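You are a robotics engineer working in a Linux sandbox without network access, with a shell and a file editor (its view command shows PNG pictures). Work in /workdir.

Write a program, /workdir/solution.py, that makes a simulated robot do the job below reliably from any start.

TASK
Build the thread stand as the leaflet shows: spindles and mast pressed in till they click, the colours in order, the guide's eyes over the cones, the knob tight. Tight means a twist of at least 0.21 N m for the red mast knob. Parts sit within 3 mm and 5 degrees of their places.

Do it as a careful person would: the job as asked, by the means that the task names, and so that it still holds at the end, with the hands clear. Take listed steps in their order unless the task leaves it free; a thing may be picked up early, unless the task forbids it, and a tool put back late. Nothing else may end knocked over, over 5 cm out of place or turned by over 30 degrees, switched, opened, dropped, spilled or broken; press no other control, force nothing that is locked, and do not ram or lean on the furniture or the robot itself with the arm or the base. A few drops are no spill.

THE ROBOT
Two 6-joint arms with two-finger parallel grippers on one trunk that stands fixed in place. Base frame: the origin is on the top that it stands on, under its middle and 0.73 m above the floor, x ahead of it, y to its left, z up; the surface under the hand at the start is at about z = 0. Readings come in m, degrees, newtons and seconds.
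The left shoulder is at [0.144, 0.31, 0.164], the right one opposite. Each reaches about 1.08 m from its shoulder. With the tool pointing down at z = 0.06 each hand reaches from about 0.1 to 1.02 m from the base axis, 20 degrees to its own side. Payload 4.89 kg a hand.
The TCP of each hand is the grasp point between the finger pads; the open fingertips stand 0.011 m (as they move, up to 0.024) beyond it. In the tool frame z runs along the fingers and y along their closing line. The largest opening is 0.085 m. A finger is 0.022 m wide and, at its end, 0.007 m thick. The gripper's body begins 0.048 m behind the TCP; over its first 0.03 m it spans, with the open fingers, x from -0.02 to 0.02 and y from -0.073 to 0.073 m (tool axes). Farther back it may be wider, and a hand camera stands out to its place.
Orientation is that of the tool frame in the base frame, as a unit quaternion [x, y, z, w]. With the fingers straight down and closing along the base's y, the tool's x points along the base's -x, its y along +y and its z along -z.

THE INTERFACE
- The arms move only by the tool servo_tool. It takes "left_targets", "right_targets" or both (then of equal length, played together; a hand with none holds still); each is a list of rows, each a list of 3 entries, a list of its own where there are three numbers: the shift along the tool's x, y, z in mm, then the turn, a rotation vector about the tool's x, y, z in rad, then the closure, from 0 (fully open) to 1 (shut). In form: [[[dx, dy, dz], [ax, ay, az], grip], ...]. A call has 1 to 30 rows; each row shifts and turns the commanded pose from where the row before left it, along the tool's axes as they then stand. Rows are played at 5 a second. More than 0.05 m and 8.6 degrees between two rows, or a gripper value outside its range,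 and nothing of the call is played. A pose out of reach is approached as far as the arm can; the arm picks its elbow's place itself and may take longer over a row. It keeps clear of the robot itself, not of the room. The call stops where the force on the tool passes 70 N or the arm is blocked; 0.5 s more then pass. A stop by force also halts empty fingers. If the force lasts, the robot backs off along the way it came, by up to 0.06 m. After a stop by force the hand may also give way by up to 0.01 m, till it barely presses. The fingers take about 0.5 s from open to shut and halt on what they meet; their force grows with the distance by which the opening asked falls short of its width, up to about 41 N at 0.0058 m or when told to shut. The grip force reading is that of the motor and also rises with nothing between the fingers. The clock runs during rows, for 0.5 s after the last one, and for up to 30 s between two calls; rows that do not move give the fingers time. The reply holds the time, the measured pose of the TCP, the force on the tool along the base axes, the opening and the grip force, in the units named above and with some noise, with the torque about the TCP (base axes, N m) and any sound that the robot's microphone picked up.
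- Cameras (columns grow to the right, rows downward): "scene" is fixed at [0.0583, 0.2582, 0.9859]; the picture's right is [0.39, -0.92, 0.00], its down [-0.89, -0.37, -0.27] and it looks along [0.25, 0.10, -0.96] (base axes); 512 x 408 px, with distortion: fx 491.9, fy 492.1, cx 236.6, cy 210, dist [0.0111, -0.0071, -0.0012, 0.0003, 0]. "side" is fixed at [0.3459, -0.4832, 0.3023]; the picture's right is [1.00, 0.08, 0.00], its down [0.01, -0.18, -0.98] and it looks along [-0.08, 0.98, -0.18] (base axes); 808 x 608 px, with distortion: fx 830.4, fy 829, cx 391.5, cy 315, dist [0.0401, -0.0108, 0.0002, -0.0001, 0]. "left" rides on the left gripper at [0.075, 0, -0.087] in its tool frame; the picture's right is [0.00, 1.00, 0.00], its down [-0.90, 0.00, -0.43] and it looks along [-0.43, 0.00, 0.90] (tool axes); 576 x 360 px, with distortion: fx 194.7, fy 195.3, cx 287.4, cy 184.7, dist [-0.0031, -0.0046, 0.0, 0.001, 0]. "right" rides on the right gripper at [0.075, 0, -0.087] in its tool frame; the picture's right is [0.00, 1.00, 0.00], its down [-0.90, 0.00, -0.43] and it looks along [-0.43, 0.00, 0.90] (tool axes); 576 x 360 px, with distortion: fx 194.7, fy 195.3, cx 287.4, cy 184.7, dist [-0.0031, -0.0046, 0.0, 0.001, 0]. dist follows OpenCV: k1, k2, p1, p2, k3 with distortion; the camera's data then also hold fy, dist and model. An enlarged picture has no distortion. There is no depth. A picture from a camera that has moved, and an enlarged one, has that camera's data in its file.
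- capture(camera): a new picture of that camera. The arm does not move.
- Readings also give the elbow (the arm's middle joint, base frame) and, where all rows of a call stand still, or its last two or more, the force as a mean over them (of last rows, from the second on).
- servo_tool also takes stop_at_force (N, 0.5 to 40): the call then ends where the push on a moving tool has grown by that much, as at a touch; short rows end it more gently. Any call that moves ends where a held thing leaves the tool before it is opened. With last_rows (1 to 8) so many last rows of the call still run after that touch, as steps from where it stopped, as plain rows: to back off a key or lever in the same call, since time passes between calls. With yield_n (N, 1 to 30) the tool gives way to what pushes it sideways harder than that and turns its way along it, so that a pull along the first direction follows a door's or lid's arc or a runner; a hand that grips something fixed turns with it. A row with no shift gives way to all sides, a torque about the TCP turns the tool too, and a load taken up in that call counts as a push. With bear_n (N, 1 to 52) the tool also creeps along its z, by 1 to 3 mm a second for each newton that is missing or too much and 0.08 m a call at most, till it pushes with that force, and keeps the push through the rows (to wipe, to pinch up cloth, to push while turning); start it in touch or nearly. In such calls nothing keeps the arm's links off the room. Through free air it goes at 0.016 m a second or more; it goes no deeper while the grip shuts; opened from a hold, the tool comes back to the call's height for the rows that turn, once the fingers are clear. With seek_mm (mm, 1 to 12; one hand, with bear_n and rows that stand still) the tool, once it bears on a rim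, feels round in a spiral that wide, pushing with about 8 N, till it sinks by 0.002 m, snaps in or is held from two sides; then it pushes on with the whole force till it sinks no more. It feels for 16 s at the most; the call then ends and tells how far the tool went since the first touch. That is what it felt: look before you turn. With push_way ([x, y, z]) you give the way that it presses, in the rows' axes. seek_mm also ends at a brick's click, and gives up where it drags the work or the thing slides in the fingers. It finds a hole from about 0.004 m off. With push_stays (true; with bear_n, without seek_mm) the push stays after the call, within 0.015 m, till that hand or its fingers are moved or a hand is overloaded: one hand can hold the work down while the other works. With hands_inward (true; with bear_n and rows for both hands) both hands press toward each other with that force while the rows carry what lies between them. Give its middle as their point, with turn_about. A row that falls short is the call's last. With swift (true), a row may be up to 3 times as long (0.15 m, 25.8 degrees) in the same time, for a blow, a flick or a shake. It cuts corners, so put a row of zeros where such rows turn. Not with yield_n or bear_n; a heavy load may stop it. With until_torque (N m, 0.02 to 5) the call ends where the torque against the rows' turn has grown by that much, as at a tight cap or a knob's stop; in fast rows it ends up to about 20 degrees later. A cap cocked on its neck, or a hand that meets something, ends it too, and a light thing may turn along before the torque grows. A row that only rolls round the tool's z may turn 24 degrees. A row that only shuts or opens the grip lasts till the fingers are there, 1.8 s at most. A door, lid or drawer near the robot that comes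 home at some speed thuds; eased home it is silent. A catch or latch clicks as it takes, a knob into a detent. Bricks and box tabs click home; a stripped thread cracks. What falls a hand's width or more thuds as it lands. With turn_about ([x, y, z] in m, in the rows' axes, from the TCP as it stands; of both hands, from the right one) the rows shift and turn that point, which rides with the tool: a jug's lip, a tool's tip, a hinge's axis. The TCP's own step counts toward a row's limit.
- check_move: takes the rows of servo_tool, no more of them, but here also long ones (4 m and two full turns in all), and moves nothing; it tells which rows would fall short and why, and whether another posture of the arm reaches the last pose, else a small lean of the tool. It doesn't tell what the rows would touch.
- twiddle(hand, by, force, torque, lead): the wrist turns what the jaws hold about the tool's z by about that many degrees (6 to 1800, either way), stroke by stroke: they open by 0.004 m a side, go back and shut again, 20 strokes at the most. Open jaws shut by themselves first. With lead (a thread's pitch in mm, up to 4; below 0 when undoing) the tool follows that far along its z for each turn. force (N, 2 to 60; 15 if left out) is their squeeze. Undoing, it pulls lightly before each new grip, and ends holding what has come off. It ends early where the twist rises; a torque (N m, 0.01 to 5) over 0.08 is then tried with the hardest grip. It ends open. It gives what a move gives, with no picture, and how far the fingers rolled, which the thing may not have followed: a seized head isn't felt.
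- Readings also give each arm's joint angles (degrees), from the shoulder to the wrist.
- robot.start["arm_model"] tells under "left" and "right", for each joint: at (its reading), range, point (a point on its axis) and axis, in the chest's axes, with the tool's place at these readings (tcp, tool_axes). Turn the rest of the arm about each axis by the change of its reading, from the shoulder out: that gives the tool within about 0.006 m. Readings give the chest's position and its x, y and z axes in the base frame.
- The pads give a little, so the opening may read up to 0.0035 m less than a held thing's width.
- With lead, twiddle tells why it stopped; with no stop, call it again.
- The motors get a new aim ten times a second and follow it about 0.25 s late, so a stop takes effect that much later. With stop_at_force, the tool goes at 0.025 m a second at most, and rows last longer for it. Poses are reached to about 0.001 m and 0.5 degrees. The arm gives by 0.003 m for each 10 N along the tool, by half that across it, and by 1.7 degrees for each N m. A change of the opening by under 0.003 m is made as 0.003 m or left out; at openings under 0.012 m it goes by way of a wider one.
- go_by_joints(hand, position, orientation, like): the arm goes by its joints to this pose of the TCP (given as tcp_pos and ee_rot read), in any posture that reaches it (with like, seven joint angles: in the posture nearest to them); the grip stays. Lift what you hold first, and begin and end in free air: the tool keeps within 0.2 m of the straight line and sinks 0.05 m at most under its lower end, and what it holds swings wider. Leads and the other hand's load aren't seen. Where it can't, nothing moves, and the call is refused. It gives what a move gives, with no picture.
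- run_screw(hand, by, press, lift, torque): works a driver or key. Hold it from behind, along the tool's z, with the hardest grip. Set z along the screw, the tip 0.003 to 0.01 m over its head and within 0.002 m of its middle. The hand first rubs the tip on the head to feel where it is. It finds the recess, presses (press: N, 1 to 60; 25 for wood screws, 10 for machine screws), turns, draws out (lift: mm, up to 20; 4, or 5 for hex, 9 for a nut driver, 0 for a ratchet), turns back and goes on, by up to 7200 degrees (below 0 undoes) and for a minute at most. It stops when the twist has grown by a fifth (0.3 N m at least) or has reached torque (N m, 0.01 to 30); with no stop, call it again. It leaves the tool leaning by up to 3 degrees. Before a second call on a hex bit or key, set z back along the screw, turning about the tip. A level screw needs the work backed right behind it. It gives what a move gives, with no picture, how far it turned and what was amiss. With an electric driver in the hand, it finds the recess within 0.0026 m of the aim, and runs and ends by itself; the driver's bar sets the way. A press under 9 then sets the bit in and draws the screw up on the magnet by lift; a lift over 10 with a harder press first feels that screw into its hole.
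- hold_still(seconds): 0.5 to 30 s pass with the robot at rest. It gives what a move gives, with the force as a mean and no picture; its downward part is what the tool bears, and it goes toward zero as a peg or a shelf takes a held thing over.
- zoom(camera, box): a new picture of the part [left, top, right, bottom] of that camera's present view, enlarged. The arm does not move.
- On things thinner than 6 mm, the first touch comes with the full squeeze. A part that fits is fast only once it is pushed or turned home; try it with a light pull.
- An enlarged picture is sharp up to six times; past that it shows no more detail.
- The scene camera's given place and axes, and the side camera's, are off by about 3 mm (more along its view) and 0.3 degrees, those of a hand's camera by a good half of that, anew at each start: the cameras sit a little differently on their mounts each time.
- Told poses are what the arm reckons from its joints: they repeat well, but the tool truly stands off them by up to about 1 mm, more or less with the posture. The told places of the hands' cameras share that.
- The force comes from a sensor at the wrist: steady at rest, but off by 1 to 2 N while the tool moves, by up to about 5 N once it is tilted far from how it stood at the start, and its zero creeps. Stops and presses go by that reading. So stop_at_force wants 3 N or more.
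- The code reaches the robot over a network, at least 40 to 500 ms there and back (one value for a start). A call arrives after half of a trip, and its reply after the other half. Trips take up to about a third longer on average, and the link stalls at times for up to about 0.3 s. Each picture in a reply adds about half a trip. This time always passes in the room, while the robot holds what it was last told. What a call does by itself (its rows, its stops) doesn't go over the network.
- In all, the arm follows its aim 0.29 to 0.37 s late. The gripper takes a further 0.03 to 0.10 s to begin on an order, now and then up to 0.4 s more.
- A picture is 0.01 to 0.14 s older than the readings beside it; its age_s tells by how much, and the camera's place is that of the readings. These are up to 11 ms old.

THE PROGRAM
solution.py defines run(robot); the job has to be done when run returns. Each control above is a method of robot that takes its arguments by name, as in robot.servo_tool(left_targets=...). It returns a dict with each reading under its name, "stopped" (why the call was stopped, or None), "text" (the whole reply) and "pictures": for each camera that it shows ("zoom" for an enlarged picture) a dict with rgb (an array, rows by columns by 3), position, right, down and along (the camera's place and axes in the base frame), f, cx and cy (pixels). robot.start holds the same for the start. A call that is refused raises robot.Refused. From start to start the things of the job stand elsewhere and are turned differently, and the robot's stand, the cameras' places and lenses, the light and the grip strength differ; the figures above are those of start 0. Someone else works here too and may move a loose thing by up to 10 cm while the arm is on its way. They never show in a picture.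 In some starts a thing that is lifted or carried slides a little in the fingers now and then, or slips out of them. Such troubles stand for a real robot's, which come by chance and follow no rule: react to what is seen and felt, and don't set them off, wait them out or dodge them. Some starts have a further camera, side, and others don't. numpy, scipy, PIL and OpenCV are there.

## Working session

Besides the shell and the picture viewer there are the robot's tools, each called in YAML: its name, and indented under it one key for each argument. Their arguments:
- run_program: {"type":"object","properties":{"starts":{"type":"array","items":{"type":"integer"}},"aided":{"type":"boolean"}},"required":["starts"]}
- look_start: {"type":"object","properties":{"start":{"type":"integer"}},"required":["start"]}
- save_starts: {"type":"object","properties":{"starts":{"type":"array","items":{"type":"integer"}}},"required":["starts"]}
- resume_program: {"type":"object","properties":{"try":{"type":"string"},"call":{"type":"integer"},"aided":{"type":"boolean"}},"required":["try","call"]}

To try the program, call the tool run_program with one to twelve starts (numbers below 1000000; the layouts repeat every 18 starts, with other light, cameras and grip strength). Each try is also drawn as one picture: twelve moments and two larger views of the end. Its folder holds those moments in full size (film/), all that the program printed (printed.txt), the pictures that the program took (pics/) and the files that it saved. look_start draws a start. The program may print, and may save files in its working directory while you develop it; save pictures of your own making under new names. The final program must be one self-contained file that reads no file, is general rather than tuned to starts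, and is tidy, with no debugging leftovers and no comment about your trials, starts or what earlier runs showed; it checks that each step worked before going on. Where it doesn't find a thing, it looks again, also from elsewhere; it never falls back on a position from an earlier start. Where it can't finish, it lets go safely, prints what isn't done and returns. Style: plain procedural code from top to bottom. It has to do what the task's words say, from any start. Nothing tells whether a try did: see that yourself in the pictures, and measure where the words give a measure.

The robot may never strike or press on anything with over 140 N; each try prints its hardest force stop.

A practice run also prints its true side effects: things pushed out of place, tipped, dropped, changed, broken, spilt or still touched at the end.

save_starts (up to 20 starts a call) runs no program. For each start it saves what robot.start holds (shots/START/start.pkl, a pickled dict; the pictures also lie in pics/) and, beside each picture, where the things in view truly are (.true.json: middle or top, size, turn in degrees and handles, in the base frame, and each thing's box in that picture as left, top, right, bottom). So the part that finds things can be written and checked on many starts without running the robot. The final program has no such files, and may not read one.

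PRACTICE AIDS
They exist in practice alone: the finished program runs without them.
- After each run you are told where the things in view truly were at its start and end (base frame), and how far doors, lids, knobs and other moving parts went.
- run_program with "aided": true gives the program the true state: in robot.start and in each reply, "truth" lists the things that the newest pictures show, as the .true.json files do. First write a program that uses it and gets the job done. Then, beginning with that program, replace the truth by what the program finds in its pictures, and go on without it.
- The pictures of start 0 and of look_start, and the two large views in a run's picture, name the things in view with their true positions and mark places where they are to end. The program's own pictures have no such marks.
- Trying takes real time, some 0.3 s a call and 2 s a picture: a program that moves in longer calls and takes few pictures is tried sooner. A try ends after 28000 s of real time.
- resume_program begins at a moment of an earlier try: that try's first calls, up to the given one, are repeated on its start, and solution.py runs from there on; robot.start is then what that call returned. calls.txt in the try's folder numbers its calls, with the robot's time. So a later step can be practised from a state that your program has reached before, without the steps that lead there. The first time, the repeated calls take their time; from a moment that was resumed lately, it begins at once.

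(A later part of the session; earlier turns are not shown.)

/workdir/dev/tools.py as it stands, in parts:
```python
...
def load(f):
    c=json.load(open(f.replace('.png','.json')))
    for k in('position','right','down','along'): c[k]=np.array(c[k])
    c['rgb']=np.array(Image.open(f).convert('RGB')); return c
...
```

```bash
cd /workdir && cat dev/tools.py dev/aid.py dev/off.py dev/d5.py dev/feas.py dev/x5lib.py dev/x6.py dev/lay.py lg.sh; ls runs
```

```text
import json,glob,pickle,sys,time,numpy as np,cv2
from PIL import Image
src=''.join(open(f).read() for f in sorted(glob.glob('/workdir/src/*.py')))
exec(compile(src,'/tmp/all_src.py','exec')); open('/tmp/all_src.py','w').write(src)
def load(f):
    c=json.load(open(f.replace('.png','.json')))
    for k in('position','right','down','along'): c[k]=np.array(c[k])
    c['rgb']=np.array(Image.open(f).convert('RGB')); return c
def overlay(view,items,k=1.0,others=(),label=None,crop=False):
    im=cv2.resize(np.clip(view['image'],0,255).astype('u1'),None,fx=k,fy=k,interpolation=cv2.INTER_CUBIC)
    allp=[]
    for s,T in items:
        p,t,_=visible_edges(view,moved(s,T),others)
        if not len(p): continue
        u,n,sc=edge_pixels(view,p,t); off,pw=seek_edges(view,u,n,max(1,.5e-3*np.median(sc))); allp.append(u)
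        for a,o,w in zip(u,off,pw):
            ok=w>2 and abs(o)<max(1,.5e-3*np.median(sc))
            cv2.circle(im,tuple(np.round(((a+.5)*k-.5)*16).astype(int).tolist()),14,(0,255,0) if ok else (255,0,255),-1,cv2.LINE_AA,4)
    if label: cv2.putText(im,label,(4,14),0,.45,(255,255,0),1,cv2.LINE_AA)
    return im
def sheet(ims,cols,w,out='/workdir/v/a.png'):
    ims=[cv2.resize(i,(w,int(i.shape[0]*w/i.shape[1])),interpolation=cv2.INTER_AREA if i.shape[1]>w else cv2.INTER_CUBIC) for i in ims]
    rows=[ims[i:i+cols] for i in range(0,len(ims),cols)]
    W=np.zeros((sum(max(i.shape[0] for i in r) for r in rows),w*cols,3),'u1');y=0
    for r in rows:
        for j,i in enumerate(r): W[y:y+i.shape[0],j*w:(j+1)*w]=i
        y+=max(i.shape[0] for i in r)
    Image.fromarray(W).save(out)
def P(x,y,z,yaw=0): return pose((x,y,z),turn(Z,yaw*DEG))
def show(T): return f"({T[0,3]*1e3:.1f},{T[1,3]*1e3:.1f},{T[2,3]*1e3:.1f}) yaw {yaw_of(T)/DEG:.1f} lean {lean_of(T)/DEG:.1f}"
def revive(v):
    v=dict(v); im=v['image'].astype('f4')+.5; v['image']=im; v['gx'],v['gy']=cv2.Scharr(im,-1,1,0)/32,cv2.Scharr(im,-1,0,1)/32; return v


# ---- dev helpers (aided)
import pickle, time
KIND={'thread stand base':'base','black cone holder':'holder','steel spindle':'spindle','square mast':'mast','white thread guide':'guide','red mast knob':'knob','spindle block':'rack','pink thread cone':'cone','cream thread cone':'cone','teal thread cone':'cone'}
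def P(x,y,z,yaw=0): return pose((x,y,z),turn(Z,yaw*DEG))
def show(T): return f"({T[0,3]*1e3:.1f},{T[1,3]*1e3:.1f},{T[2,3]*1e3:.1f}) yaw {yaw_of(T)/DEG:.1f} lean {lean_of(T)/DEG:.1f}"
def truth_things(truth):
    out={};n={}
    for t in truth:
        k=KIND.get(t['name']);c=t['centre']
        if not k: continue
        T=P(c[0],c[1],c[2]-t['size'][2]/2,t['yaw'])
        if k=='guide': T=T@pose((0,.0295,0))
        if k in('rack',): T=T@P(0,0,0,90)
        name=t['name'].split()[0]+' cone' if k=='cone' else k
        if k in('holder','spindle'):
            if any(distance(T,o['T'])<.004 for o in out.values() if o['kind']==k): continue
            n[k]=n.get(k,0)+1; name=f'{k} {n[k]}'
        out[name]=dict(kind=k,T=T,on=None)
    return out
def tool(p,yaw=0,tilt=0): return pose(p,turn(Z,yaw*DEG)@turn(Y,tilt*DEG)@np.diag([-1.,1,-1]))
KNOWN=('t:','left_','right_','chest','left joints','right joints')
def rep(h,tag=''):
    r=STATE['reading']; ex=[l for l in r['text'].split('\n') if not l.startswith(KNOWN)]
    print(f"{tag} t{r['t']} p{r[h+'_tcp_pos']} F{r[h+'_ft_force']} M{r[h+'_wrist_torque']} w{r[h+'_width']} g{r[h+'_grasp_force']}",ex if ex else '')
def tr(cam,*words):
    r=call('capture',camera=cam)
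    for t in r.get('truth',[]):
        if any(w in t['name'] for w in words): print('   T',t['name'],t['centre'],t['yaw'],t['tilt'],{k:v for k,v in t.items() if k not in('name','centre','yaw','tilt','size','box','foot_top_z')} or '')
def dev_start(robot):
    STATE.update(robot=robot,reading=robot.start); read_arm_model(robot.start); read_cameras(robot.start)
    for h in HANDS: STATE['opening'][h]=.085
    tru=robot.start['truth']
    if isinstance(tru,dict): tru=sum([v if isinstance(v,list) else v['things'] for v in tru.values()],[])
    THINGS.update(truth_things(tru))
    drum=[t for t in tru if t['name']=='red drum'][0]['centre']; ROOM['wall']=drum[1]+.75
    L=[t for t in tru if 'leaflet' in t['name']]
    THINGS['leaflet 1']=dict(kind='leaflet',on=None,T=(P(*L[0]['centre'][:2],0,L[0]['yaw']) if L else P(.62,drum[1]+.4,0,-90))@P(0,-.0965,0))
exec(open('/workdir/dev/tools.py').read()); exec(open('/workdir/dev/lay.py').read()); exec(open('/workdir/dev/aid.py').read())
def setup(s):
    st=pickle.load(open(f'/workdir/shots/{s}/start.pkl','rb')); THINGS.clear(); ROOM['cameras'].clear(); STATE['held'].clear()
    STATE.update(reading=dict(st)); read_arm_model(st); read_cameras(st)
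    for h in HANDS: STATE['opening'][h]=.085
    tru=layout(s); THINGS.update(truth_things(tru))
    if 'rack' not in THINGS: THINGS['rack']=dict(kind='rack',T=THINGS['mast']['T']@P(0,0,-.01,90)@P(-RACK_X[3]*MM,0,0))
    drum=[t for t in tru if t['name']=='red drum'][0]['centre']; ROOM['wall']=drum[1]+.75
    
    L=[t for t in tru if 'leaflet' in t['name']]
    THINGS['leaf']=dict(kind='leaflet',T=(P(*L[0]['centre'][:2],0,L[0]['yaw']) if L else P(.62,drum[1]+.4,0,-90))@P(0,-.0965,0))
    THINGS['leaf2']=dict(kind='leaflet',T=P(.5,drum[1]-.2,0,-90))
    THINGS['drum']=dict(kind='drum',T=P(*drum[:2],0)); THINGS['tape']=dict(kind='roll',T=P(drum[0]-.135,drum[1],0))
    return st
DATA={s%18:f for f in glob.glob('/workdir/runs/01[23]_start*/log.pkl') for s in [int(f.split('start')[1].split('/')[0])]}
def survey(l,names=HANDS):
    return [revive(v) for v in pickle.load(open(DATA[l],'rb')) if v['name'] in names]
exec(open('/workdir/dev/off.py').read())
for l in map(int,sys.argv[1:]):
    setup(l); TR={k:dict(t) for k,t in THINGS.items()}; wall=ROOM['wall']; THINGS.clear(); MOUNTS.update({c:np.eye(4) for c in MOUNTS}); t0=time.time()
    V=survey(l,('left','right','scene')); H=[v for v in V if v['name'] in HANDS]
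    find_wall(V); find_things(H,.12); n1=len(THINGS)
    names=[n for n in THINGS if 'leaflet' not in n]
    calibrate([SHAPES[kind_of(n)] for n in names],[THINGS[n]['T'] for n in names],V,1,(7,5,3.5,2.5,1.5))
    THINGS.clear(); LOGF.clear(); find_things(V,.12); find_wall(V); sc=fill_rack(H); o=[]
    for n,c,nx in LOGF:
        k=kind_of(n); e=min(distance(THINGS[n]['T'],t['T']) for t in TR.values() if t['kind']==k)
        o.append(f"{n[:2]}{c*100:.0f}"+(f"!{e*1e3:.0f}" if e>.003 and k!='leaflet' else '')+(f"r{redness(SHAPES[k],THINGS[n]['T'],V)*100:.0f}" if n in REDNESS else '')+(f"[{THINGS[n]['T'][0,3]*1e3:.0f},{(THINGS[n]['T'][1,3]-wall)*1e3:.0f}]" if k=='leaflet' else ''))
    print(l,n1,' '.join(o),[n for n in ON_TABLE if n not in THINGS],f"{distance(THINGS['mast']['T'],TR['mast']['T'])*1e3:.0f} wall {(ROOM['wall']-wall)*1e3:.0f}",f'{time.time()-t0:.0f}s',flush=True)
exec(open('/workdir/dev/off.py').read())
TILTS=(0,15,30,-15,45,60,-30)
for g in GRIPS.values(): g['lift']=60
def room_cost(room): return np.inf if room<2.5*MM else max(.006-room,0)/.003
for s in map(int,sys.argv[1:]):
    setup(s); B=THINGS['base']['T']; out=[]
    sp=sorted([n for n in THINGS if n.startswith('spindle')],key=lambda n:THINGS[n]['T'][0,3])
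    order=sorted(range(3),key=lambda i:-np.linalg.norm(apply(B,(SOCKET_X[i]*MM,SOCKET_Y*MM,0))[:2]-[.06,.42]))
    steps=[(sp[k],(SOCKET_X[i],SOCKET_Y,16),60) for k,i in enumerate(order)]+[(f'holder {i+1}',(SOCKET_X[i],SOCKET_Y,34),110) for i in order]+[(('pink','cream','teal')[i],(SOCKET_X[i],SOCKET_Y,38),110) for i in order]+[('mast',(0,MAST_Y,16),70),('guide',(0,MAST_Y,216),70),('knob',(0,MAST_Y,234),50)]
    for n,p,rise in steps:
        goal=B@pose(np.array(p)*MM); r=''
        if n not in THINGS: out.append(n+':missing'); continue
        for h in HANDS:
            w=ways_to_carry(n,goal,rise*MM,(0,) if n=='knob' else TILTS,(h,),skip=['mast'] if n in('knob','guide') else [])
            r+=f"{h[0].upper()}{round(180-lean_of(w[0][2])/DEG)}" if w else '--'
        out.append(f'{n[:2]}:{r:6}'); THINGS[n]['T']=goal
    print(f'{s:2}',' '.join(out),flush=True)
LOG=[]
def keep(v,**k): LOG.append(dict(k,view={a:(v[a].astype('u1') if a=='image' else v[a]) for a in v if a not in('gx','gy')}))
def others(name): return [s for n in standing([name]) for s in placed_shape(n)['solids']]
def locate(h,name,spread=(5,5,.5,.05,.05,3),part=None):
    s=SHAPES[THINGS[name]['kind']]; pts=corners_of(placed_shape(name))
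    if part: pts=pts[pts[:,2]>part]
    v=take_close(h,pts); T=fit(s,THINGS[name]['T'],[v],spread,others=others(name))
    print('locate',name,show(THINGS[name]['T']),'->',show(T),np.round(agreement(s,T,[v],others(name)),2)); THINGS[name]['T']=T; keep(v,name=name,T=T,things={n:dict(t) for n,t in THINGS.items()})
def calib(h):
    c=THINGS['base']['T'][:3,3]; vs=[]
    for yaw in (-90,0,90):
        travel(h,tool(c+Z*.19,yaw)); vs.append(take_close(h,corners_of(placed_shape('base'))))
    STATE['mount'][h],THINGS['base']['T']=fit_mount(SHAPES['base'],THINGS['base']['T'],vs,np.eye(4)); print(h,STATE['mount'][h].tolist(),show(THINGS['base']['T']))
def pick(h,name,grip,close=1.0):
    k=THINGS[name]['kind']; g=GRIPS[k]; G=lambda:THINGS[name]['T']@inverse(grip)
    STATE['opening'][h]=g['opening']*MM
    travel(h,backed(k,G())); locate(h,name,spread=(5,5,.5,.05,.05,3 if k!='knob' else 20))
    slide(h,G(),.015); rep(h,'at grasp')
    STATE['held'][h]=dict(name=name,closure=close,grip=np.eye(4)); play(h,[tool_pose(h)]); rep(h,'closed')
    T=tool_pose(h); gr=inverse(T)@THINGS[name]['T']
    if k!='base': gr[1,3]-=apply(gr,(0,0,g['floor']*MM+.005))[1]
    STATE['held'][h]['grip']=gr
    slide(h,shifted(T,Z*g['lift']*MM),.01); call('hold_still',seconds=.6); print('   weight',STATE['reading'][h+'_mean force'],STATE['reading'][h+'_wrist_torque'])
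def inhand(h):
    L=STATE['held'][h]; k=THINGS[L['name']]['kind']; s=SHAPES[k]; T=tool_pose(h); v=take_close(h,corners_of(moved(s,T@L['grip'])))
    T2=fit(s,T@L['grip'],[v],(2,.3,1,.1,2,.1),axes=T[:3,:3],pivot=(0,0,GRIPS[k]['floor']*MM+.005))
    d=inverse(T)@T2; print('inhand',np.round((d[:3,3]-L['grip'][:3,3])*1e3,2),np.round(rotvec(d[:3,:3]@L['grip'][:3,:3].T)/DEG,2),np.round(agreement(s,T2,[v]),2)); keep(v,name=L['name'],T=T2,held=1,tool=T,grip=L['grip'])
def bz(h): return f'bottom z {(tool_pose(h)@STATE["held"][h]["grip"])[2,3]*1e3:.1f}'
def creep(h,n,d=1,until=45,tag=None):
    for i in range(n):
        g=STATE['held'][h]['closure'] if h in STATE['held'] else 1; R=tool_pose(h)[:3,:3]
        r=call('servo_tool',**{h+'_targets':[[(R.T@(-Z*d)).tolist(),[0,0,0],g]]}); rep(h,'   '+(bz(h) if h in STATE['held'] else ''))
        if r[h+'_ft_force'][2]>until or r['stopped'] or 'heard' in r['text']: break
def release(h):
    L=STATE['held'].pop(h); THINGS[L['name']]['T']=tool_pose(h)@L['grip']; set_fingers(h,STATE['opening'][h]); rep(h,'opened'); slide(h,backed(THINGS[L['name']]['kind'],tool_pose(h)))
def bring(name,x,y,z,rim,tilts=TILTS):
    L=P(x*MM,y*MM,z*MM); t0=time.time()
    ways=ways_to_carry(name,THINGS['base']['T']@L,(rim-z+50)*MM,tilts,('left',)); c,h,grip,goal=ways[0]; L=inverse(THINGS['base']['T'])@goal
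    print('==',name,len(ways),'cost',round(c,2),'tilt',round(180-lean_of(grip)/DEG),'pick yaw',round(yaw_of(THINGS[name]['T']@inverse(grip))/DEG),'put yaw',round(yaw_of(goal@inverse(grip))/DEG),round(time.time()-t0,1),'s')
    pick(h,name,grip)
    G=lambda up:shifted(THINGS['base']['T']@L,Z*(rim-z+up)*MM)@inverse(STATE['held'][h]['grip'])
    travel(h,G(50)); locate(h,'base'); inhand(h)
    v=take(h); keep(v,name=name,T=tool_pose(h)@STATE['held'][h]['grip'],hover=1,things={n:dict(t) for n,t in THINGS.items()})
    slide(h,G(5)); slide(h,G(4)); print('   err',np.round((tool_pose(h)[:3,3]-G(4)[:3,3])*1e3,2))
    v=take_close(h,corners_of(moved(block(60,60,-20,20),THINGS['base']['T']@L@pose(Z*(rim-z)*MM)))); keep(v,name=name,T=tool_pose(h)@STATE['held'][h]['grip'],near=1)
    return h,G
def run(robot):
    dev_start(robot)
    try: go()
    finally: pickle.dump(LOG,open('log.pkl','wb'))
def press(h,top):
    STATE['opening'][h]=0
    best=max(((room_along(setting(h,['mast','spindle 1']),tool(top+Z*.05,y),tool(top+Z*.022,y)),-abs(y),y) for y in range(-150,180,30)))
    T=tool(top+Z*fingertip(0),best[2]); travel(h,shifted(T,Z*.03)); slide(h,shifted(T,Z*.006)); rep(h,'over')
    slide(h,shifted(T,-Z*.01),.003,stop_at_force=5); rep(h,f'touch {(tool_pose(h)[2,3]-T[2,3])*1e3:.1f}')
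    for f in (10,20,30,40,52):
        r=call('servo_tool',**{h+'_targets':[[[0,0,0],[0,0,0],1]]*6},bear_n=f); rep(h,f'bear {f} {(tool_pose(h)[2,3]-T[2,3])*1e3:.1f}')
    slide(h,shifted(T,Z*.03)); rep(h,'off')
def go():
    travel('right',tool((.3,-.25,.35))); h='left'; calib(h)
    for g in GRIPS.values(): g['lift']=max(g['lift'],60)
    h,G=bring('spindle 1',SOCKET_X[2],SOCKET_Y,16,33.6)
    slide(h,G(-14),.004,stop_at_force=4); rep(h,bz(h))
    if STATE['reading']['stopped']:
        d=(tool_pose(h)[:3,:3].T@-Z).tolist(); call('servo_tool',left_targets=[[[0,0,0],[0,0,0],1]]*2,bear_n=10,seek_mm=4,push_way=d); rep(h,bz(h))
    release(h); tr('left','spindle'); press(h,apply(THINGS['base']['T'],np.array([SOCKET_X[2],SOCKET_Y,106])*MM)); tr('left','spindle')
    h,G=bring('mast',0,MAST_Y,16,42)
    slide(h,shifted(G(4),np.array([.002,.0015,0]))); slide(h,shifted(G(-20),np.array([.002,.0015,0])),.004,stop_at_force=4); rep(h,bz(h))
    if STATE['reading']['stopped']:
        d=(tool_pose(h)[:3,:3].T@-Z).tolist(); call('servo_tool',left_targets=[[[0,0,0],[0,0,0],1]]*2,bear_n=10,seek_mm=4,push_way=d); rep(h,bz(h))
    release(h); tr('left','mast','base')
    THINGS['mast']['T']=THINGS['base']['T']@P(0,MAST_Y*MM,.016)
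    press(h,apply(THINGS['mast']['T'],Z*.228)); tr('left','mast','base')
    h,G=bring('guide',0,MAST_Y,216,244)
    slide(h,G(-32),.004,stop_at_force=4); rep(h,bz(h)); release(h); tr('left','guide','mast')
    THINGS['guide']['T']=THINGS['base']['T']@P(0,MAST_Y*MM,.216)
    h,G=bring('knob',0,MAST_Y,234,244,(0,))
    slide(h,G(-12),.004,stop_at_force=4); rep(h,bz(h)); tr('left','knob')
    for by in (360,720,1800,1800):
        r=call('twiddle',hand=h,by=by,force=15,torque=.25,lead=1.0); rep(h,bz(h)); tr('left','knob','guide','base')
def layout(s):
    out=[]
    for c in ('scene','side','left','right'):
        try: d=json.load(open(f'/workdir/shots/{s}/pics/000_{c}.true.json'))
        except FileNotFoundError: continue
        for t in (d if isinstance(d,list) else d['things']):
            if not any(o['name']==t['name'] and o['centre']==t['centre'] for o in out): out.append(t)
    return out
#!/bin/bash
sed -e 's/; the commanded pose now.*//' -e 's/the force on the tool changed by as much as was asked/FORCE/' $1/printed.txt | cut -c1-${2:-170}
002_start1
003_start7
004_start0
005_start0
006_start4
007_start4
008_start4
009_start29
010_start30
011_start30
012_start18
012_start19
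012_start20
012_start21
012_start22
012_start23
012_start24
012_start25
012_start26
013_start27
013_start28
013_start31
013_start32
013_start33
013_start34
013_start35
013_start47
013_start48
014_start0
015_start0
```

```bash
cd /workdir && cat dev/plot.py; cat dev/x7.py; ls v; ls shots/0 shots/0/pics; cat runs/010_start30/printed.txt | cut -c1-260 | head -90
```

```text
exec(open('dev/tools.py').read()); exec(open('dev/lay.py').read())
ims=[];k=290
def px(p): return (int((.8-p[1])*k),int((.75-p[0])*k))
names=set()
for s in range(18):
    im=np.full((int(.85*k),int(1.15*k),3),255,'u1')
    for t in layout(s):
        names.add((t['name'],tuple(t['size'])))
        n=t['name'];c=t['centre'];w,d,h=t['size']
        col=(230,100,160) if 'pink' in n else (0,150,150) if 'teal' in n else (220,190,90) if 'cream' in n else (0,0,0) if 'holder' in n else (255,0,0) if 'red' in n else (0,0,255) if 'blue' in n else (130,90,30) if 'block' in n else (120,120,120)
        if abs(w-d)<1e-3 and 'mast' not in n or 'knob' in n: cv2.circle(im,px(c),max(1,int(w/2*k)),col,-1)
        else:
            T=P(*c,t['yaw']); q=apply(T,[(a*w/2,b*d/2,0) for a,b in((-1,-1),(1,-1),(1,1),(-1,1))])
            cv2.polylines(im,[np.array([px(p) for p in q])],True,col,1)
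            if 'base' in n and 'thread' in n: cv2.circle(im,px(apply(T,(0,.04,0))),3,(0,160,0),-1)
        if n=='red drum': y=c[1]+.75; cv2.line(im,px((-.1,y)),px((.75,y)),(0,0,0),2)
    cv2.circle(im,px((.06,.42)),int(.076*k),(100,100,100),-1);cv2.circle(im,px((.06,.42)),int(.22*k),(200,200,200),1);cv2.circle(im,px((0,0)),int(.056*k),(100,100,100),-1)
    cv2.putText(im,str(s),(4,14),0,.5,(0,0,0),1); cv2.rectangle(im,(0,0),im.shape[1::-1],(0,0,0),1); ims.append(im)
sheet(ims,5,ims[0].shape[1])
print(sorted(names))
def slim(v): return {a:(v[a].astype('u1') if a=='image' else v[a]) for a in v if a not in('gx','gy')}
def run(robot):
    STATE.update(robot=robot,reading=robot.start); read_arm_model(robot.start); read_cameras(robot.start)
    for h in HANDS: STATE['opening'][h]=.085
    views=[]
    for c,p in robot.start['pictures'].items():
        v=make_view(p); mask_arms(v,c); views.append(dict(slim(v),name=c,tool=tool_pose(c) if c in HANDS else None))
    for h in HANDS:
        T=tool_pose(h); T=shifted(T,Z*max(.34-T[2,3],0)); slide(h,T,.035)
        for roll in (115,-115,0):
            travel(h,T@spin(roll)); views.append(dict(slim(take(h)),name=h,tool=tool_pose(h)))
    pickle.dump(views,open('log.pkl','wb'))
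a.png
leaf.png
scenes0.png
scenes1.png
shots/0:
pics
start.pkl

shots/0/pics:
000_left.json
000_left.png
000_left.true.json
000_right.json
000_right.png
000_right.true.json
000_scene.json
000_scene.png
000_scene.true.json
000_side.json
000_side.png
000_side.true.json
left [[0.9999950392456095, -0.0007943101243995207, 0.00304804127238051, 0.002272098663813037], [0.000795328853770823, 0.9999996282725377, -0.0003330267264697712, 0.0017564611541160133], [-0.0030477756128393344, 0.00033544926957738486, 0.9999952992577521, 0.000
== spindle 1 128 cost 1.91 tilt 30 pick yaw -176 put yaw 106 0.3 s
locate spindle 1 (203.0,443.0,10.0) yaw -101.0 lean 0.0 -> (203.1,443.5,10.0) yaw -101.0 lean 0.0 [0.94 1.  ]
at grasp t22.4 p[0.2115, 0.4439, 0.0952] F[1.6, 0.6, -0.1] M[-0.07, 0.16, 0.05] w0.0299 g0.0 
closed t23.5 p[0.2116, 0.4438, 0.0953] F[1.6, 0.7, 0.1] M[-0.1, 0.15, 0.04] w0.0101 g45.3 
   weight [1.61, 0.58, -1.33] [-0.06, 0.18, 0.0]
locate base (300.3,254.5,-0.0) yaw -89.1 lean 0.1 -> (300.3,255.1,0.2) yaw -89.1 lean 0.1 [0.86 0.9 ]
inhand [-0.27 -0.02  0.17] [-0.    0.16 -0.  ] [1.   0.75]
   err [ 0.19  0.13 -0.2 ]
bottom z 19.7 t36.1 p[0.2799, 0.1789, 0.105] F[-0.9, 0.6, 1.4] M[-0.25, -0.17, -0.02] w0.0101 g44.9 
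opened t37.2 p[0.2799, 0.1789, 0.105] F[-0.8, 0.3, 2.0] M[-0.21, -0.17, -0.03] w0.0295 g0.1 
   T steel spindle [0.278, 0.187, 0.062] -178.0 0 
   T steel spindle [0.252, 0.434, 0.055] -101.0 0 
   T steel spindle [0.301, 0.425, 0.055] -101.0 0 
   T spindle block [0.277, 0.429, 0.017] -101.0 0 
over t43.5 p[0.2777, 0.1874, 0.1369] F[0.2, -0.3, 0.3] M[0.04, 0.01, 0.02] w0.0 g36.0 
touch -0.0 t45.0 p[0.2771, 0.1867, 0.1304] F[0.2, 0.2, 0.3] M[-0.05, 0.02, 0.02] w0.0 g36.1 ['heard: snap', "stopped in row 5 (left hand): the force on the tool changed by as much as was asked; the commanded pose now lies on the row's line, as far along as the
bear 10 -0.6 t47.0 p[0.2773, 0.1865, 0.1298] F[-2.5, 1.3, 11.7] M[-0.05, 0.04, 0.03] w0.0 g35.1 
bear 20 -0.6 t48.9 p[0.2774, 0.1864, 0.1298] F[-4.8, 2.4, 20.2] M[0.02, 0.11, 0.05] w0.0 g34.7 
bear 30 -0.7 t50.9 p[0.2774, 0.1865, 0.1297] F[-5.3, 2.0, 30.4] M[0.02, 0.15, 0.01] w0.0 g34.8 
bear 40 -0.7 t52.8 p[0.2775, 0.1864, 0.1297] F[-7.6, 3.1, 39.1] M[0.03, 0.19, 0.01] w0.0 g34.6 
bear 52 -0.8 t54.8 p[0.2776, 0.1864, 0.1296] F[-10.9, 4.7, 52.8] M[0.07, 0.25, 0.02] w0.0 g35.1 
off t55.9 p[0.2767, 0.1873, 0.1416] F[-0.1, 0.2, 0.1] M[-0.04, -0.02, 0.0] w0.0 g36.3 
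   T steel spindle [0.278, 0.187, 0.061] -177.0 0 
   T steel spindle [0.252, 0.434, 0.055] -101.0 0 
   T steel spindle [0.301, 0.425, 0.055] -101.0 0 
   T spindle block [0.277, 0.429, 0.017] -101.0 0 
== mast 12 cost 0.04 tilt 0 pick yaw -101 put yaw -89 0.0 s
locate mast (354.0,415.0,10.0) yaw -101.0 lean 0.0 -> (352.8,414.1,10.2) yaw -100.9 lean 0.0 [0.84 0.95]
at grasp t61.6 p[0.3533, 0.4146, 0.2072] F[0.1, 0.2, 0.5] M[-0.04, 0.01, 0.0] w0.0338 g0.0 
closed t63.0 p[0.3532, 0.4145, 0.2073] F[0.0, 0.1, 1.0] M[-0.04, -0.06, 0.01] w0.014 g44.8 
   weight [-0.21, 0.24, -1.05] [-0.05, -0.04, 0.01]
locate base (300.3,255.1,0.2) yaw -89.1 lean 0.1 -> (300.0,254.3,-0.0) yaw -89.1 lean 0.1 [0.88 0.96]
inhand [ 0.3   0.68 -0.44] [-0.11  0.15  0.01] [0.92 0.78]
   err [-0.47 -0.65 -0.12]
bottom z 39.5 t73.8 p[0.3417, 0.2565, 0.2366] F[-0.2, 0.1, -0.8] M[0.0, -0.03, 0.01] w0.014 g44.8 ["stopped in row 4 (left hand): the force on the tool changed by as much as was asked; the commanded pose now lies on the row's line, as far along as the tool got
bottom z 16.9 t92.8 p[0.3422, 0.2573, 0.214] F[-0.7, 0.2, 8.6] M[0.05, 0.05, 0.0] w0.014 g45.1 ['the left tool went since the first touch: [0.0003, 0.0003, -0.0004]']
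opened t94.8 p[0.3422, 0.2574, 0.2141] F[-0.3, 0.0, 0.7] M[-0.01, -0.05, 0.01] w0.0338 g0.1 
   T thread stand base [0.302, 0.255, 0.021] -89.0 0 
   T square mast [0.342, 0.255, 0.131] -89.0 0 
   T red mast knob [0.419, 0.438, 0.01] -90.0 0 
over t101.5 p[0.3395, 0.2556, 0.2738] F[-0.3, 0.2, 0.8] M[-0.03, -0.06, 0.02] w0.0 g34.2 
touch 0.8 t102.9 p[0.3394, 0.2554, 0.2688] F[-0.1, 0.3, 1.1] M[-0.04, -0.03, 0.02] w0.0 g34.4 ["stopped in row 4 (left hand): the force on the tool changed by as much as was asked; the commanded pose now lies on the row's line, as far along as the tool got"]
bear 10 0.7 t104.8 p[0.3407, 0.2556, 0.2687] F[-0.2, -0.1, 10.2] M[0.01, -0.06, 0.02] w0.0 g34.1 
bear 20 -0.5 t106.8 p[0.3397, 0.256, 0.2675] F[-4.4, 0.9, 21.3] M[0.02, 0.08, 0.01] w0.0 g35.0 ['heard: snap']
bear 30 -0.6 t108.8 p[0.3397, 0.256, 0.2674] F[-6.7, 1.1, 31.1] M[0.05, 0.08, 0.01] w0.0 g34.8 
bear 40 -0.6 t110.7 p[0.3405, 0.2557, 0.2674] F[-7.1, 1.2, 38.9] M[0.01, 0.08, 0.01] w0.0 g35.0 
bear 52 -0.6 t112.6 p[0.3404, 0.2556, 0.2674] F[-7.4, 2.8, 53.6] M[0.03, 0.07, -0.01] w0.0 g34.9 
off t113.8 p[0.3396, 0.255, 0.2773] F[0.0, 0.3, 0.0] M[-0.04, -0.02, 0.0] w0.0 g34.7 
   T thread stand base [0.302, 0.255, 0.021] -89.0 0 
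   T square mast [0.342, 0.256, 0.13] -89.0 0 
   T red mast knob [0.419, 0.438, 0.01] -90.0 0 
== guide 1 cost 4.3 tilt 15 pick yaw 176 put yaw -179 0.0 s
locate guide (470.4,251.9,0.0) yaw -94.0 lean 0.0 -> (470.0,251.4,0.4) yaw -93.4 lean 0.0 [0.96 1.  ]
at grasp t118.5 p[0.474, 0.2514, 0.0294] F[0.6, 0.5, 0.4] M[-0.09, 0.03, 0.03] w0.0446 g0.1 
closed t119.9 p[0.4741, 0.2515, 0.0296] F[0.5, 0.3, 0.9] M[-0.08, 0.01, 0.03] w0.0248 g45.5 
   weight [0.56, 0.58, -0.62] [-0.12, 0.03, 0.04]
locate base (300.0,254.3,-0.0) yaw -89.1 lean 0.1 -> (300.8,254.7,0.2) yaw -88.6 lean 0.1 [0.53 0.86]
inhand [ 0.17  0.08 -0.17] [-0.01 -0.13  0.08] [0.96 0.94]
   err [ 0.03  0.31 -0.43]
bottom z 216.5 t132.3 p[0.3447, 0.2563, 0.2457] F[0.6, 0.4, 1.1] M[-0.08, 0.05, 0.04] w0.0248 g44.9 ["stopped in row 9 (left hand): the force on the tool changed by as much as was asked; the commanded pose now lies on the row's line, as far along as the tool g
opened t133.4 p[0.3447, 0.2563, 0.2457] F[0.6, 0.5, 0.3] M[-0.07, 0.03, 0.04] w0.0446 g0.0 
   T white thread guide [0.311, 0.255, 0.224] -89.0 3 
   T square mast [0.342, 0.256, 0.13] -89.0 0 
   T red mast knob [0.419, 0.438, 0.01] -90.0 0 
== knob 330 cost 3.82 tilt 0 pick yaw 180 put yaw 136 0.2 s
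locate knob (419.0,438.0,0.0) yaw -90.0 lean 0.0 -> (418.9,437.8,-0.4) yaw -69.9 lean 0.0 [0.63 1.  ]
at grasp t140.3 p[0.4192, 0.4384, 0.0273] F[-0.3, 0.0, 0.3] M[0.0, -0.06, 0.02] w0.0497 g0.0 
closed t142.1 p[0.4191, 0.4384, 0.0273] F[-0.2, 0.1, 0.5] M[-0.03, -0.06, 0.02] w0.0288 g44.5 
   weight [-0.14, 0.06, -0.31] [-0.01, -0.05, -0.01]
locate base (300.8,254.7,0.2) yaw -88.6 lean 0.1 -> (301.0,254.1,-0.0) yaw -88.6 lean 0.1 [0.86 0.64]
inhand [ 0.19 -0.2  -0.07] [ 0.   -1.04 -0.  ] [0.62 0.8 ]
   err [-0.09  0.29  0.42]
bottom z 239.6 t153.3 p[0.3417, 0.2552, 0.2673] F[0.8, -0.4, 1.1] M[-0.05, -0.09, 0.01] w0.0288 g44.8 ["stopped in row 5 (left hand): the force on the tool changed by as much as was asked; the commanded pose now lies on the row's line, as far along as the tool
   T red mast knob [0.342, 0.256, 0.25] -156.0 0 
bottom z 239.0 t181.9 p[0.3413, 0.2558, 0.2667] F[-0.1, 0.1, 0.1] M[0.0, -0.02, -0.01] w0.0436 g0.1 ['fingers rolled: 360.0', 'strokes: 4']
   T thread stand base [0.302, 0.255, 0.021] -89.0 0 
   T white thread guide [0.311, 0.255, 0.224] -89.0 3 
   T red mast knob [0.342, 0.256, 0.249] -156.0 0 
bottom z 237.3 t235.2 p[0.3408, 0.2556, 0.265] F[-0.2, 0.1, -0.1] M[-0.03, -0.04, 0.01] w0.0436 g0.1 ['fingers rolled: 720.0', 'strokes: 6']
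   T thread stand base [0.302, 0.255, 0.021] -89.0 0 
   T white thread guide [0.311, 0.255, 0.224] -89.0 3 
   T red mast knob [0.342, 0.256, 0.247] -155.0 0 
bottom z 235.3 t302.2 p[0.3413, 0.2552, 0.263] F[-0.3, 0.0, 0.2] M[-0.01, -0.08, 0.02] w0.0439 g0.0 ['fingers rolled: 1010.0', 'strokes: 7']
   T thread stand base [0.302, 0.255, 0.021] -89.0 0 
   T white thread guide [0.312, 0.255, 0.225] -89.0 1 
   T red mast knob [0.342, 0.256, 0.244] -86.0 0 
bottom z 235.1 t325.0 p[0.3414, 0.2556, 0.2628] F[-0.1, 0.2, 0.3] M[-0.03, -0.03, 0.0] w0.0439 g0.1 ['fingers rolled: 80.0', 'strokes: 3', 'stopped: the twist at the wrist rose to the torque asked for']
   T thread stand base [0.302, 0.255, 0.021] -89.0 0 
   T white thread guide [0.312, 0.255, 0.225] -89.0 0 
```

View /workdir/start0/pics/000_scene.png

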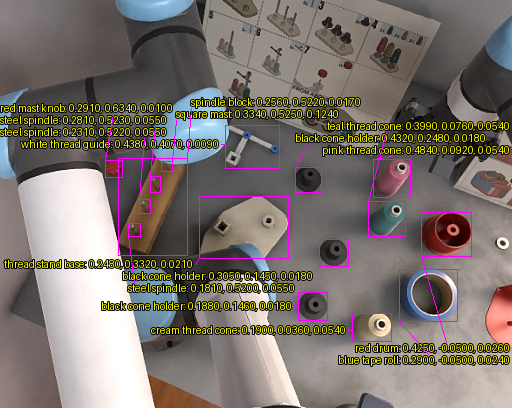

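```bash
cd /workdir && python dev/plot.py >/dev/null 2>&1; python -c "
import json
d=json.load(open('shots/0/pics/000_scene.true.json'))
print(type(d), (d if isinstance(d,list) else d['things'])[:3])"; cat runs/008_start4/printed.txt | cut -c1-220 | grep -v '^   T' | head -120
```

```text
<class 'dict'> [{'name': 'thread stand base', 'centre': [0.248, 0.332, 0.021], 'size': [0.21, 0.125, 0.042], 'yaw': -16.0, 'tilt': 0, 'foot_top_z': [0.0, 0.042], 'box': [199, 196, 288, 258]}, {'name': 'black cone holder', 'centre': [0.188, 0.146, 0.018], 'size': [0.056, 0.056, 0.036], 'yaw': 24.0, 'tilt': 0, 'foot_top_z': [0.0, 0.036], 'box': [298, 292, 327, 320]}, {'name': 'pink thread cone', 'centre': [0.484, 0.092, 0.054], 'size': [0.052, 0.052, 0.108], 'yaw': 87.0, 'tilt': 0, 'foot_top_z': [0.0, 0.108], 'box': [373, 159, 410, 197]}]
left [[0.9999994955806456, 0.0004473421687315989, -0.000899290519713606, 0.0010441430153557384], [-0.000448056069262896, 0.9999995845604379, -0.0007938039500359986, 0.0017612741066830898], [0.0008989350441321887, 0.00079
== spindle 1 529 cost 0.01 tilt 0 pick yaw -40 put yaw -75 0.3 s
locate spindle 1 (294.0,436.0,10.0) yaw -85.0 lean 0.0 -> (294.6,435.9,9.9) yaw -85.0 lean 0.0 [0.98 0.69]
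at grasp t20.0 p[0.2938, 0.4356, 0.0926] F[0.3, 0.2, 0.2] M[-0.03, 0.02, 0.01] w0.0304 g0.1 
closed t21.1 p[0.2937, 0.4355, 0.0924] F[0.6, -0.3, 0.4] M[0.02, 0.08, 0.01] w0.01 g31.9 
   weight [0.27, -0.05, -1.1] [0.01, 0.06, -0.01]
locate base (305.7,254.3,-0.2) yaw -90.4 lean 0.0 -> (306.1,254.1,-0.3) yaw -90.4 lean 0.0 [0.95 0.94]
inhand [-2.02 -0.5  -0.11] [ 0.02 -0.68  0.  ] [0.44 0.61]
   err [0.71 0.   0.99]
bottom z 27.4 t30.8 p[0.2811, 0.3227, 0.1099] F[0.0, 0.0, -0.6] M[0.02, 0.0, -0.02] w0.0095 g31.7 ["stopped in row 5 (left hand): the force on the tool changed by as much as was asked; the commanded pose now lies on the 
opened t31.9 p[0.28, 0.3227, 0.1099] F[0.2, -0.1, 0.0] M[0.03, 0.03, -0.01] w0.0296 g0.1 
== spindle 2 440 cost 0.01 tilt 0 pick yaw -40 put yaw -75 0.3 s
locate spindle 2 (344.0,441.0,10.0) yaw -85.0 lean 0.0 -> (345.7,442.0,10.0) yaw -85.0 lean 0.0 [0.51 0.69]
at grasp t38.0 p[0.3459, 0.4419, 0.0929] F[0.2, 0.3, 0.5] M[-0.04, 0.01, 0.01] w0.0296 g0.0 
closed t39.1 p[0.3459, 0.4421, 0.0928] F[0.2, 0.8, 0.5] M[0.0, 0.03, 0.0] w0.01 g31.5 
   weight [0.27, -0.24, -0.67] [-0.01, -0.01, 0.0]
locate base (306.1,254.1,-0.3) yaw -90.4 lean 0.0 -> (305.9,254.2,-0.3) yaw -90.4 lean 0.0 [0.9  0.83]
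inhand [ 3.79 -0.46  0.64] [ 0.03  0.41 -0.  ] [1.   0.67]
   err [ 0.29 -0.88 -0.01]
bottom z 33.9 t48.9 p[0.2811, 0.2539, 0.1167] F[0.8, -0.2, 0.9] M[0.03, 0.02, 0.03] w0.01 g31.8 ["stopped in row 3 (left hand): the force on the tool changed by as much as was asked; the commanded pose now lies on the ro
opened t50.0 p[0.281, 0.2539, 0.1167] F[0.3, -0.2, 0.5] M[0.03, 0.04, 0.03] w0.0296 g0.1 
== spindle 3 225 cost 0.68 tilt 15 pick yaw 65 put yaw 15 0.4 s
locate spindle 3 (394.0,445.0,10.0) yaw -85.0 lean 0.0 -> (395.9,448.1,10.0) yaw -85.0 lean 0.0 [0.34 0.64]
at grasp t62.0 p[0.3944, 0.4441, 0.0952] F[0.7, 0.6, 0.5] M[-0.09, 0.1, 0.06] w0.0296 g0.0 
closed t63.1 p[0.3942, 0.444, 0.0949] F[1.9, 0.2, 0.9] M[-0.11, -0.05, 0.03] w0.01 g31.6 
   weight [0.45, 0.66, -0.54] [-0.12, 0.07, 0.02]
locate base (305.9,254.2,-0.3) yaw -90.4 lean 0.0 -> (305.8,254.4,-0.3) yaw -90.4 lean 0.0 [0.9  0.88]
inhand [-0.15 -0.42 -0.01] [-0.02 -1.73 -0.01] [1.   0.51]
   err [-0.05 -0.47  0.04]
bottom z 31.7 t73.3 p[0.2764, 0.1854, 0.1166] F[0.3, 0.8, -0.6] M[-0.09, 0.03, 0.0] w0.01 g32.0 ["stopped in row 4 (left hand): the force on the tool changed by as much as was asked; the commanded pose now lies on the ro
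opened t74.4 p[0.2763, 0.1855, 0.1165] F[0.2, 0.6, -0.1] M[-0.06, 0.02, 0.0] w0.0296 g0.0 
== holder 1 560 cost 3.19 tilt 30 pick yaw 116 put yaw 180 1.0 s
locate holder 1 (174.0,47.0,0.0) yaw 161.0 lean 0.0 -> (174.4,47.2,-0.1) yaw 161.0 lean 0.0 [0.86 1.  ]
at grasp t83.2 p[0.1785, 0.0403, 0.0309] F[-0.7, 0.1, 0.6] M[-0.08, -0.12, -0.01] w0.0536 g0.0 
closed t84.9 p[0.1784, 0.0404, 0.0311] F[-0.7, 0.1, 0.3] M[-0.06, -0.1, -0.04] w0.0328 g31.6 
   weight [-0.55, 0.27, -0.17] [-0.06, -0.07, -0.01]
locate base (305.8,254.4,-0.3) yaw -90.4 lean 0.0 -> (305.4,254.3,-0.1) yaw -90.4 lean 0.0 [0.64 0.43]
inhand [ 0.59 -0.24  0.3 ] [-0.01  0.32 -0.01] [0.89 0.75]
   err [ 0.51  0.65 -0.66]
bottom z 44.8 t98.0 p[0.2894, 0.3217, 0.076] F[-1.8, -1.7, 3.1] M[0.08, -0.23, -0.1] w0.0328 g31.6 ["stopped in row 8 (left hand): the force on the tool changed by as much as was asked; the commanded pose now lies on the
opened t99.1 p[0.2896, 0.3216, 0.076] F[-1.4, -1.4, 0.8] M[0.14, -0.27, -0.11] w0.0541 g0.0 
== holder 2 21 cost 4.84 tilt 30 pick yaw 149 put yaw -90 0.9 s
locate holder 2 (415.0,-14.0,0.0) yaw 74.0 lean 0.0 -> (415.7,-14.8,-0.3) yaw 74.0 lean 0.0 [0.95 1.  ]
at grasp t107.3 p[0.4088, -0.0116, 0.0317] F[-0.3, 1.1, 0.1] M[-0.1, -0.03, -0.03] w0.0541 g0.0 
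closed t109.2 p[0.4088, -0.0115, 0.0316] F[-0.4, 1.2, -0.1] M[-0.12, -0.05, -0.03] w0.0328 g31.1 
   weight [-0.01, 0.9, -0.65] [-0.1, -0.05, -0.07]
locate base (305.4,254.3,-0.1) yaw -90.4 lean 0.0 -> (306.0,254.4,-0.2) yaw -90.4 lean 0.0 [0.91 0.69]
inhand [ 0.26 -0.15  0.31] [-0.    0.09  0.  ] [0.92 0.81]
   err [ 0.1  -0.04 -0.05]
bottom z 33.7 t124.2 p[0.2812, 0.2466, 0.0656] F[-0.2, 0.6, 1.7] M[-0.09, -0.02, 0.02] w0.0328 g32.1 ["stopped in row 8 (left hand): the force on the tool changed by as much as was asked; the commanded pose now lies on t
opened t125.4 p[0.2811, 0.2467, 0.0655] F[-0.2, 0.4, 0.5] M[-0.1, -0.01, 0.03] w0.0541 g0.1 
== holder 3 63 cost 3.21 tilt 30 pick yaw 95 put yaw 105 0.7 s
locate holder 3 (192.0,207.0,0.0) yaw -10.0 lean 0.0 -> (191.8,206.9,0.1) yaw -10.0 lean 0.0 [0.8 1. ]
at grasp t136.3 p[0.1927, 0.1998, 0.0317] F[0.0, 0.0, 0.8] M[-0.08, 0.01, 0.03] w0.0541 g0.1 
closed t137.4 p[0.1927, 0.1998, 0.0317] F[0.1, 0.1, 0.8] M[-0.09, 0.02, 0.05] w0.0328 g31.9 
   weight [-0.1, 0.49, -0.14] [-0.04, -0.02, 0.01]
locate base (306.0,254.4,-0.2) yaw -90.4 lean 0.0 -> (305.5,254.6,-0.1) yaw -90.4 lean 0.0 [0.73 0.61]
inhand [ 0.54 -0.12  0.21] [-0.    0.22 -0.  ] [0.85 0.73]
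   err [0.35 0.32 0.08]
bottom z 34.0 t150.5 p[0.283, 0.1796, 0.0656] F[0.0, 0.4, 1.8] M[-0.17, -0.04, 0.03] w0.0328 g31.7 ["stopped in row 9 (left hand): the force on the tool changed by as much as was asked; the commanded pose now lies on the
opened t151.7 p[0.2829, 0.1796, 0.0655] F[-0.2, 0.2, 0.7] M[-0.1, -0.03, 0.02] w0.0541 g0.1 
== pink 506 cost 0.0 tilt 0 pick yaw 116 put yaw 150 0.3 s
locate pink (446.0,91.0,0.0) yaw -19.0 lean 0.0 -> (446.2,90.7,-0.0) yaw -19.0 lean 0.0 [0.98 1.  ]
at grasp t157.9 p[0.446, 0.0903, 0.0875] F[0.3, 0.1, 0.4] M[-0.01, 0.03, 0.02] w0.0639 g0.1 
closed t159.7 p[0.4459, 0.0904, 0.0876] F[0.4, 0.4, 0.4] M[-0.04, 0.06, 0.01] w0.0423 g31.8 
   weight [0.23, 0.17, -1.28] [-0.03, -0.02, 0.0]
Traceback (most recent call last):
  File "solution.py", line 1027, in run
    try: go()
         ~~^^
  File "solution.py", line 1040, in go
    h,G=bring(n,SOCKET_X[i],SOCKET_Y,38,106)
        ~~~~~^^^^^^^^^^^^^^^^^^^^^^^^^^^^^^^
  File "solution.py", line 1020, in bring
    travel(h,G(50)); locate(h,'base'); inhand(h)
    ~~~~~~^^^^^^^^^
  File "solution.py", line 750, in travel
    follow(hand, path, goal)
    ~~~~~~^^^^^^^^^^^^^^^^^^
  File "solution.py", line 741, in follow
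    raise Trouble(f"the {hand} arm did not get through ({reply['stopped']})")
<run_path>.Trouble: the left arm did not get through (stopped in row 6 (left hand): the held thing left the tool; the commanded pose is now the measured one)
```

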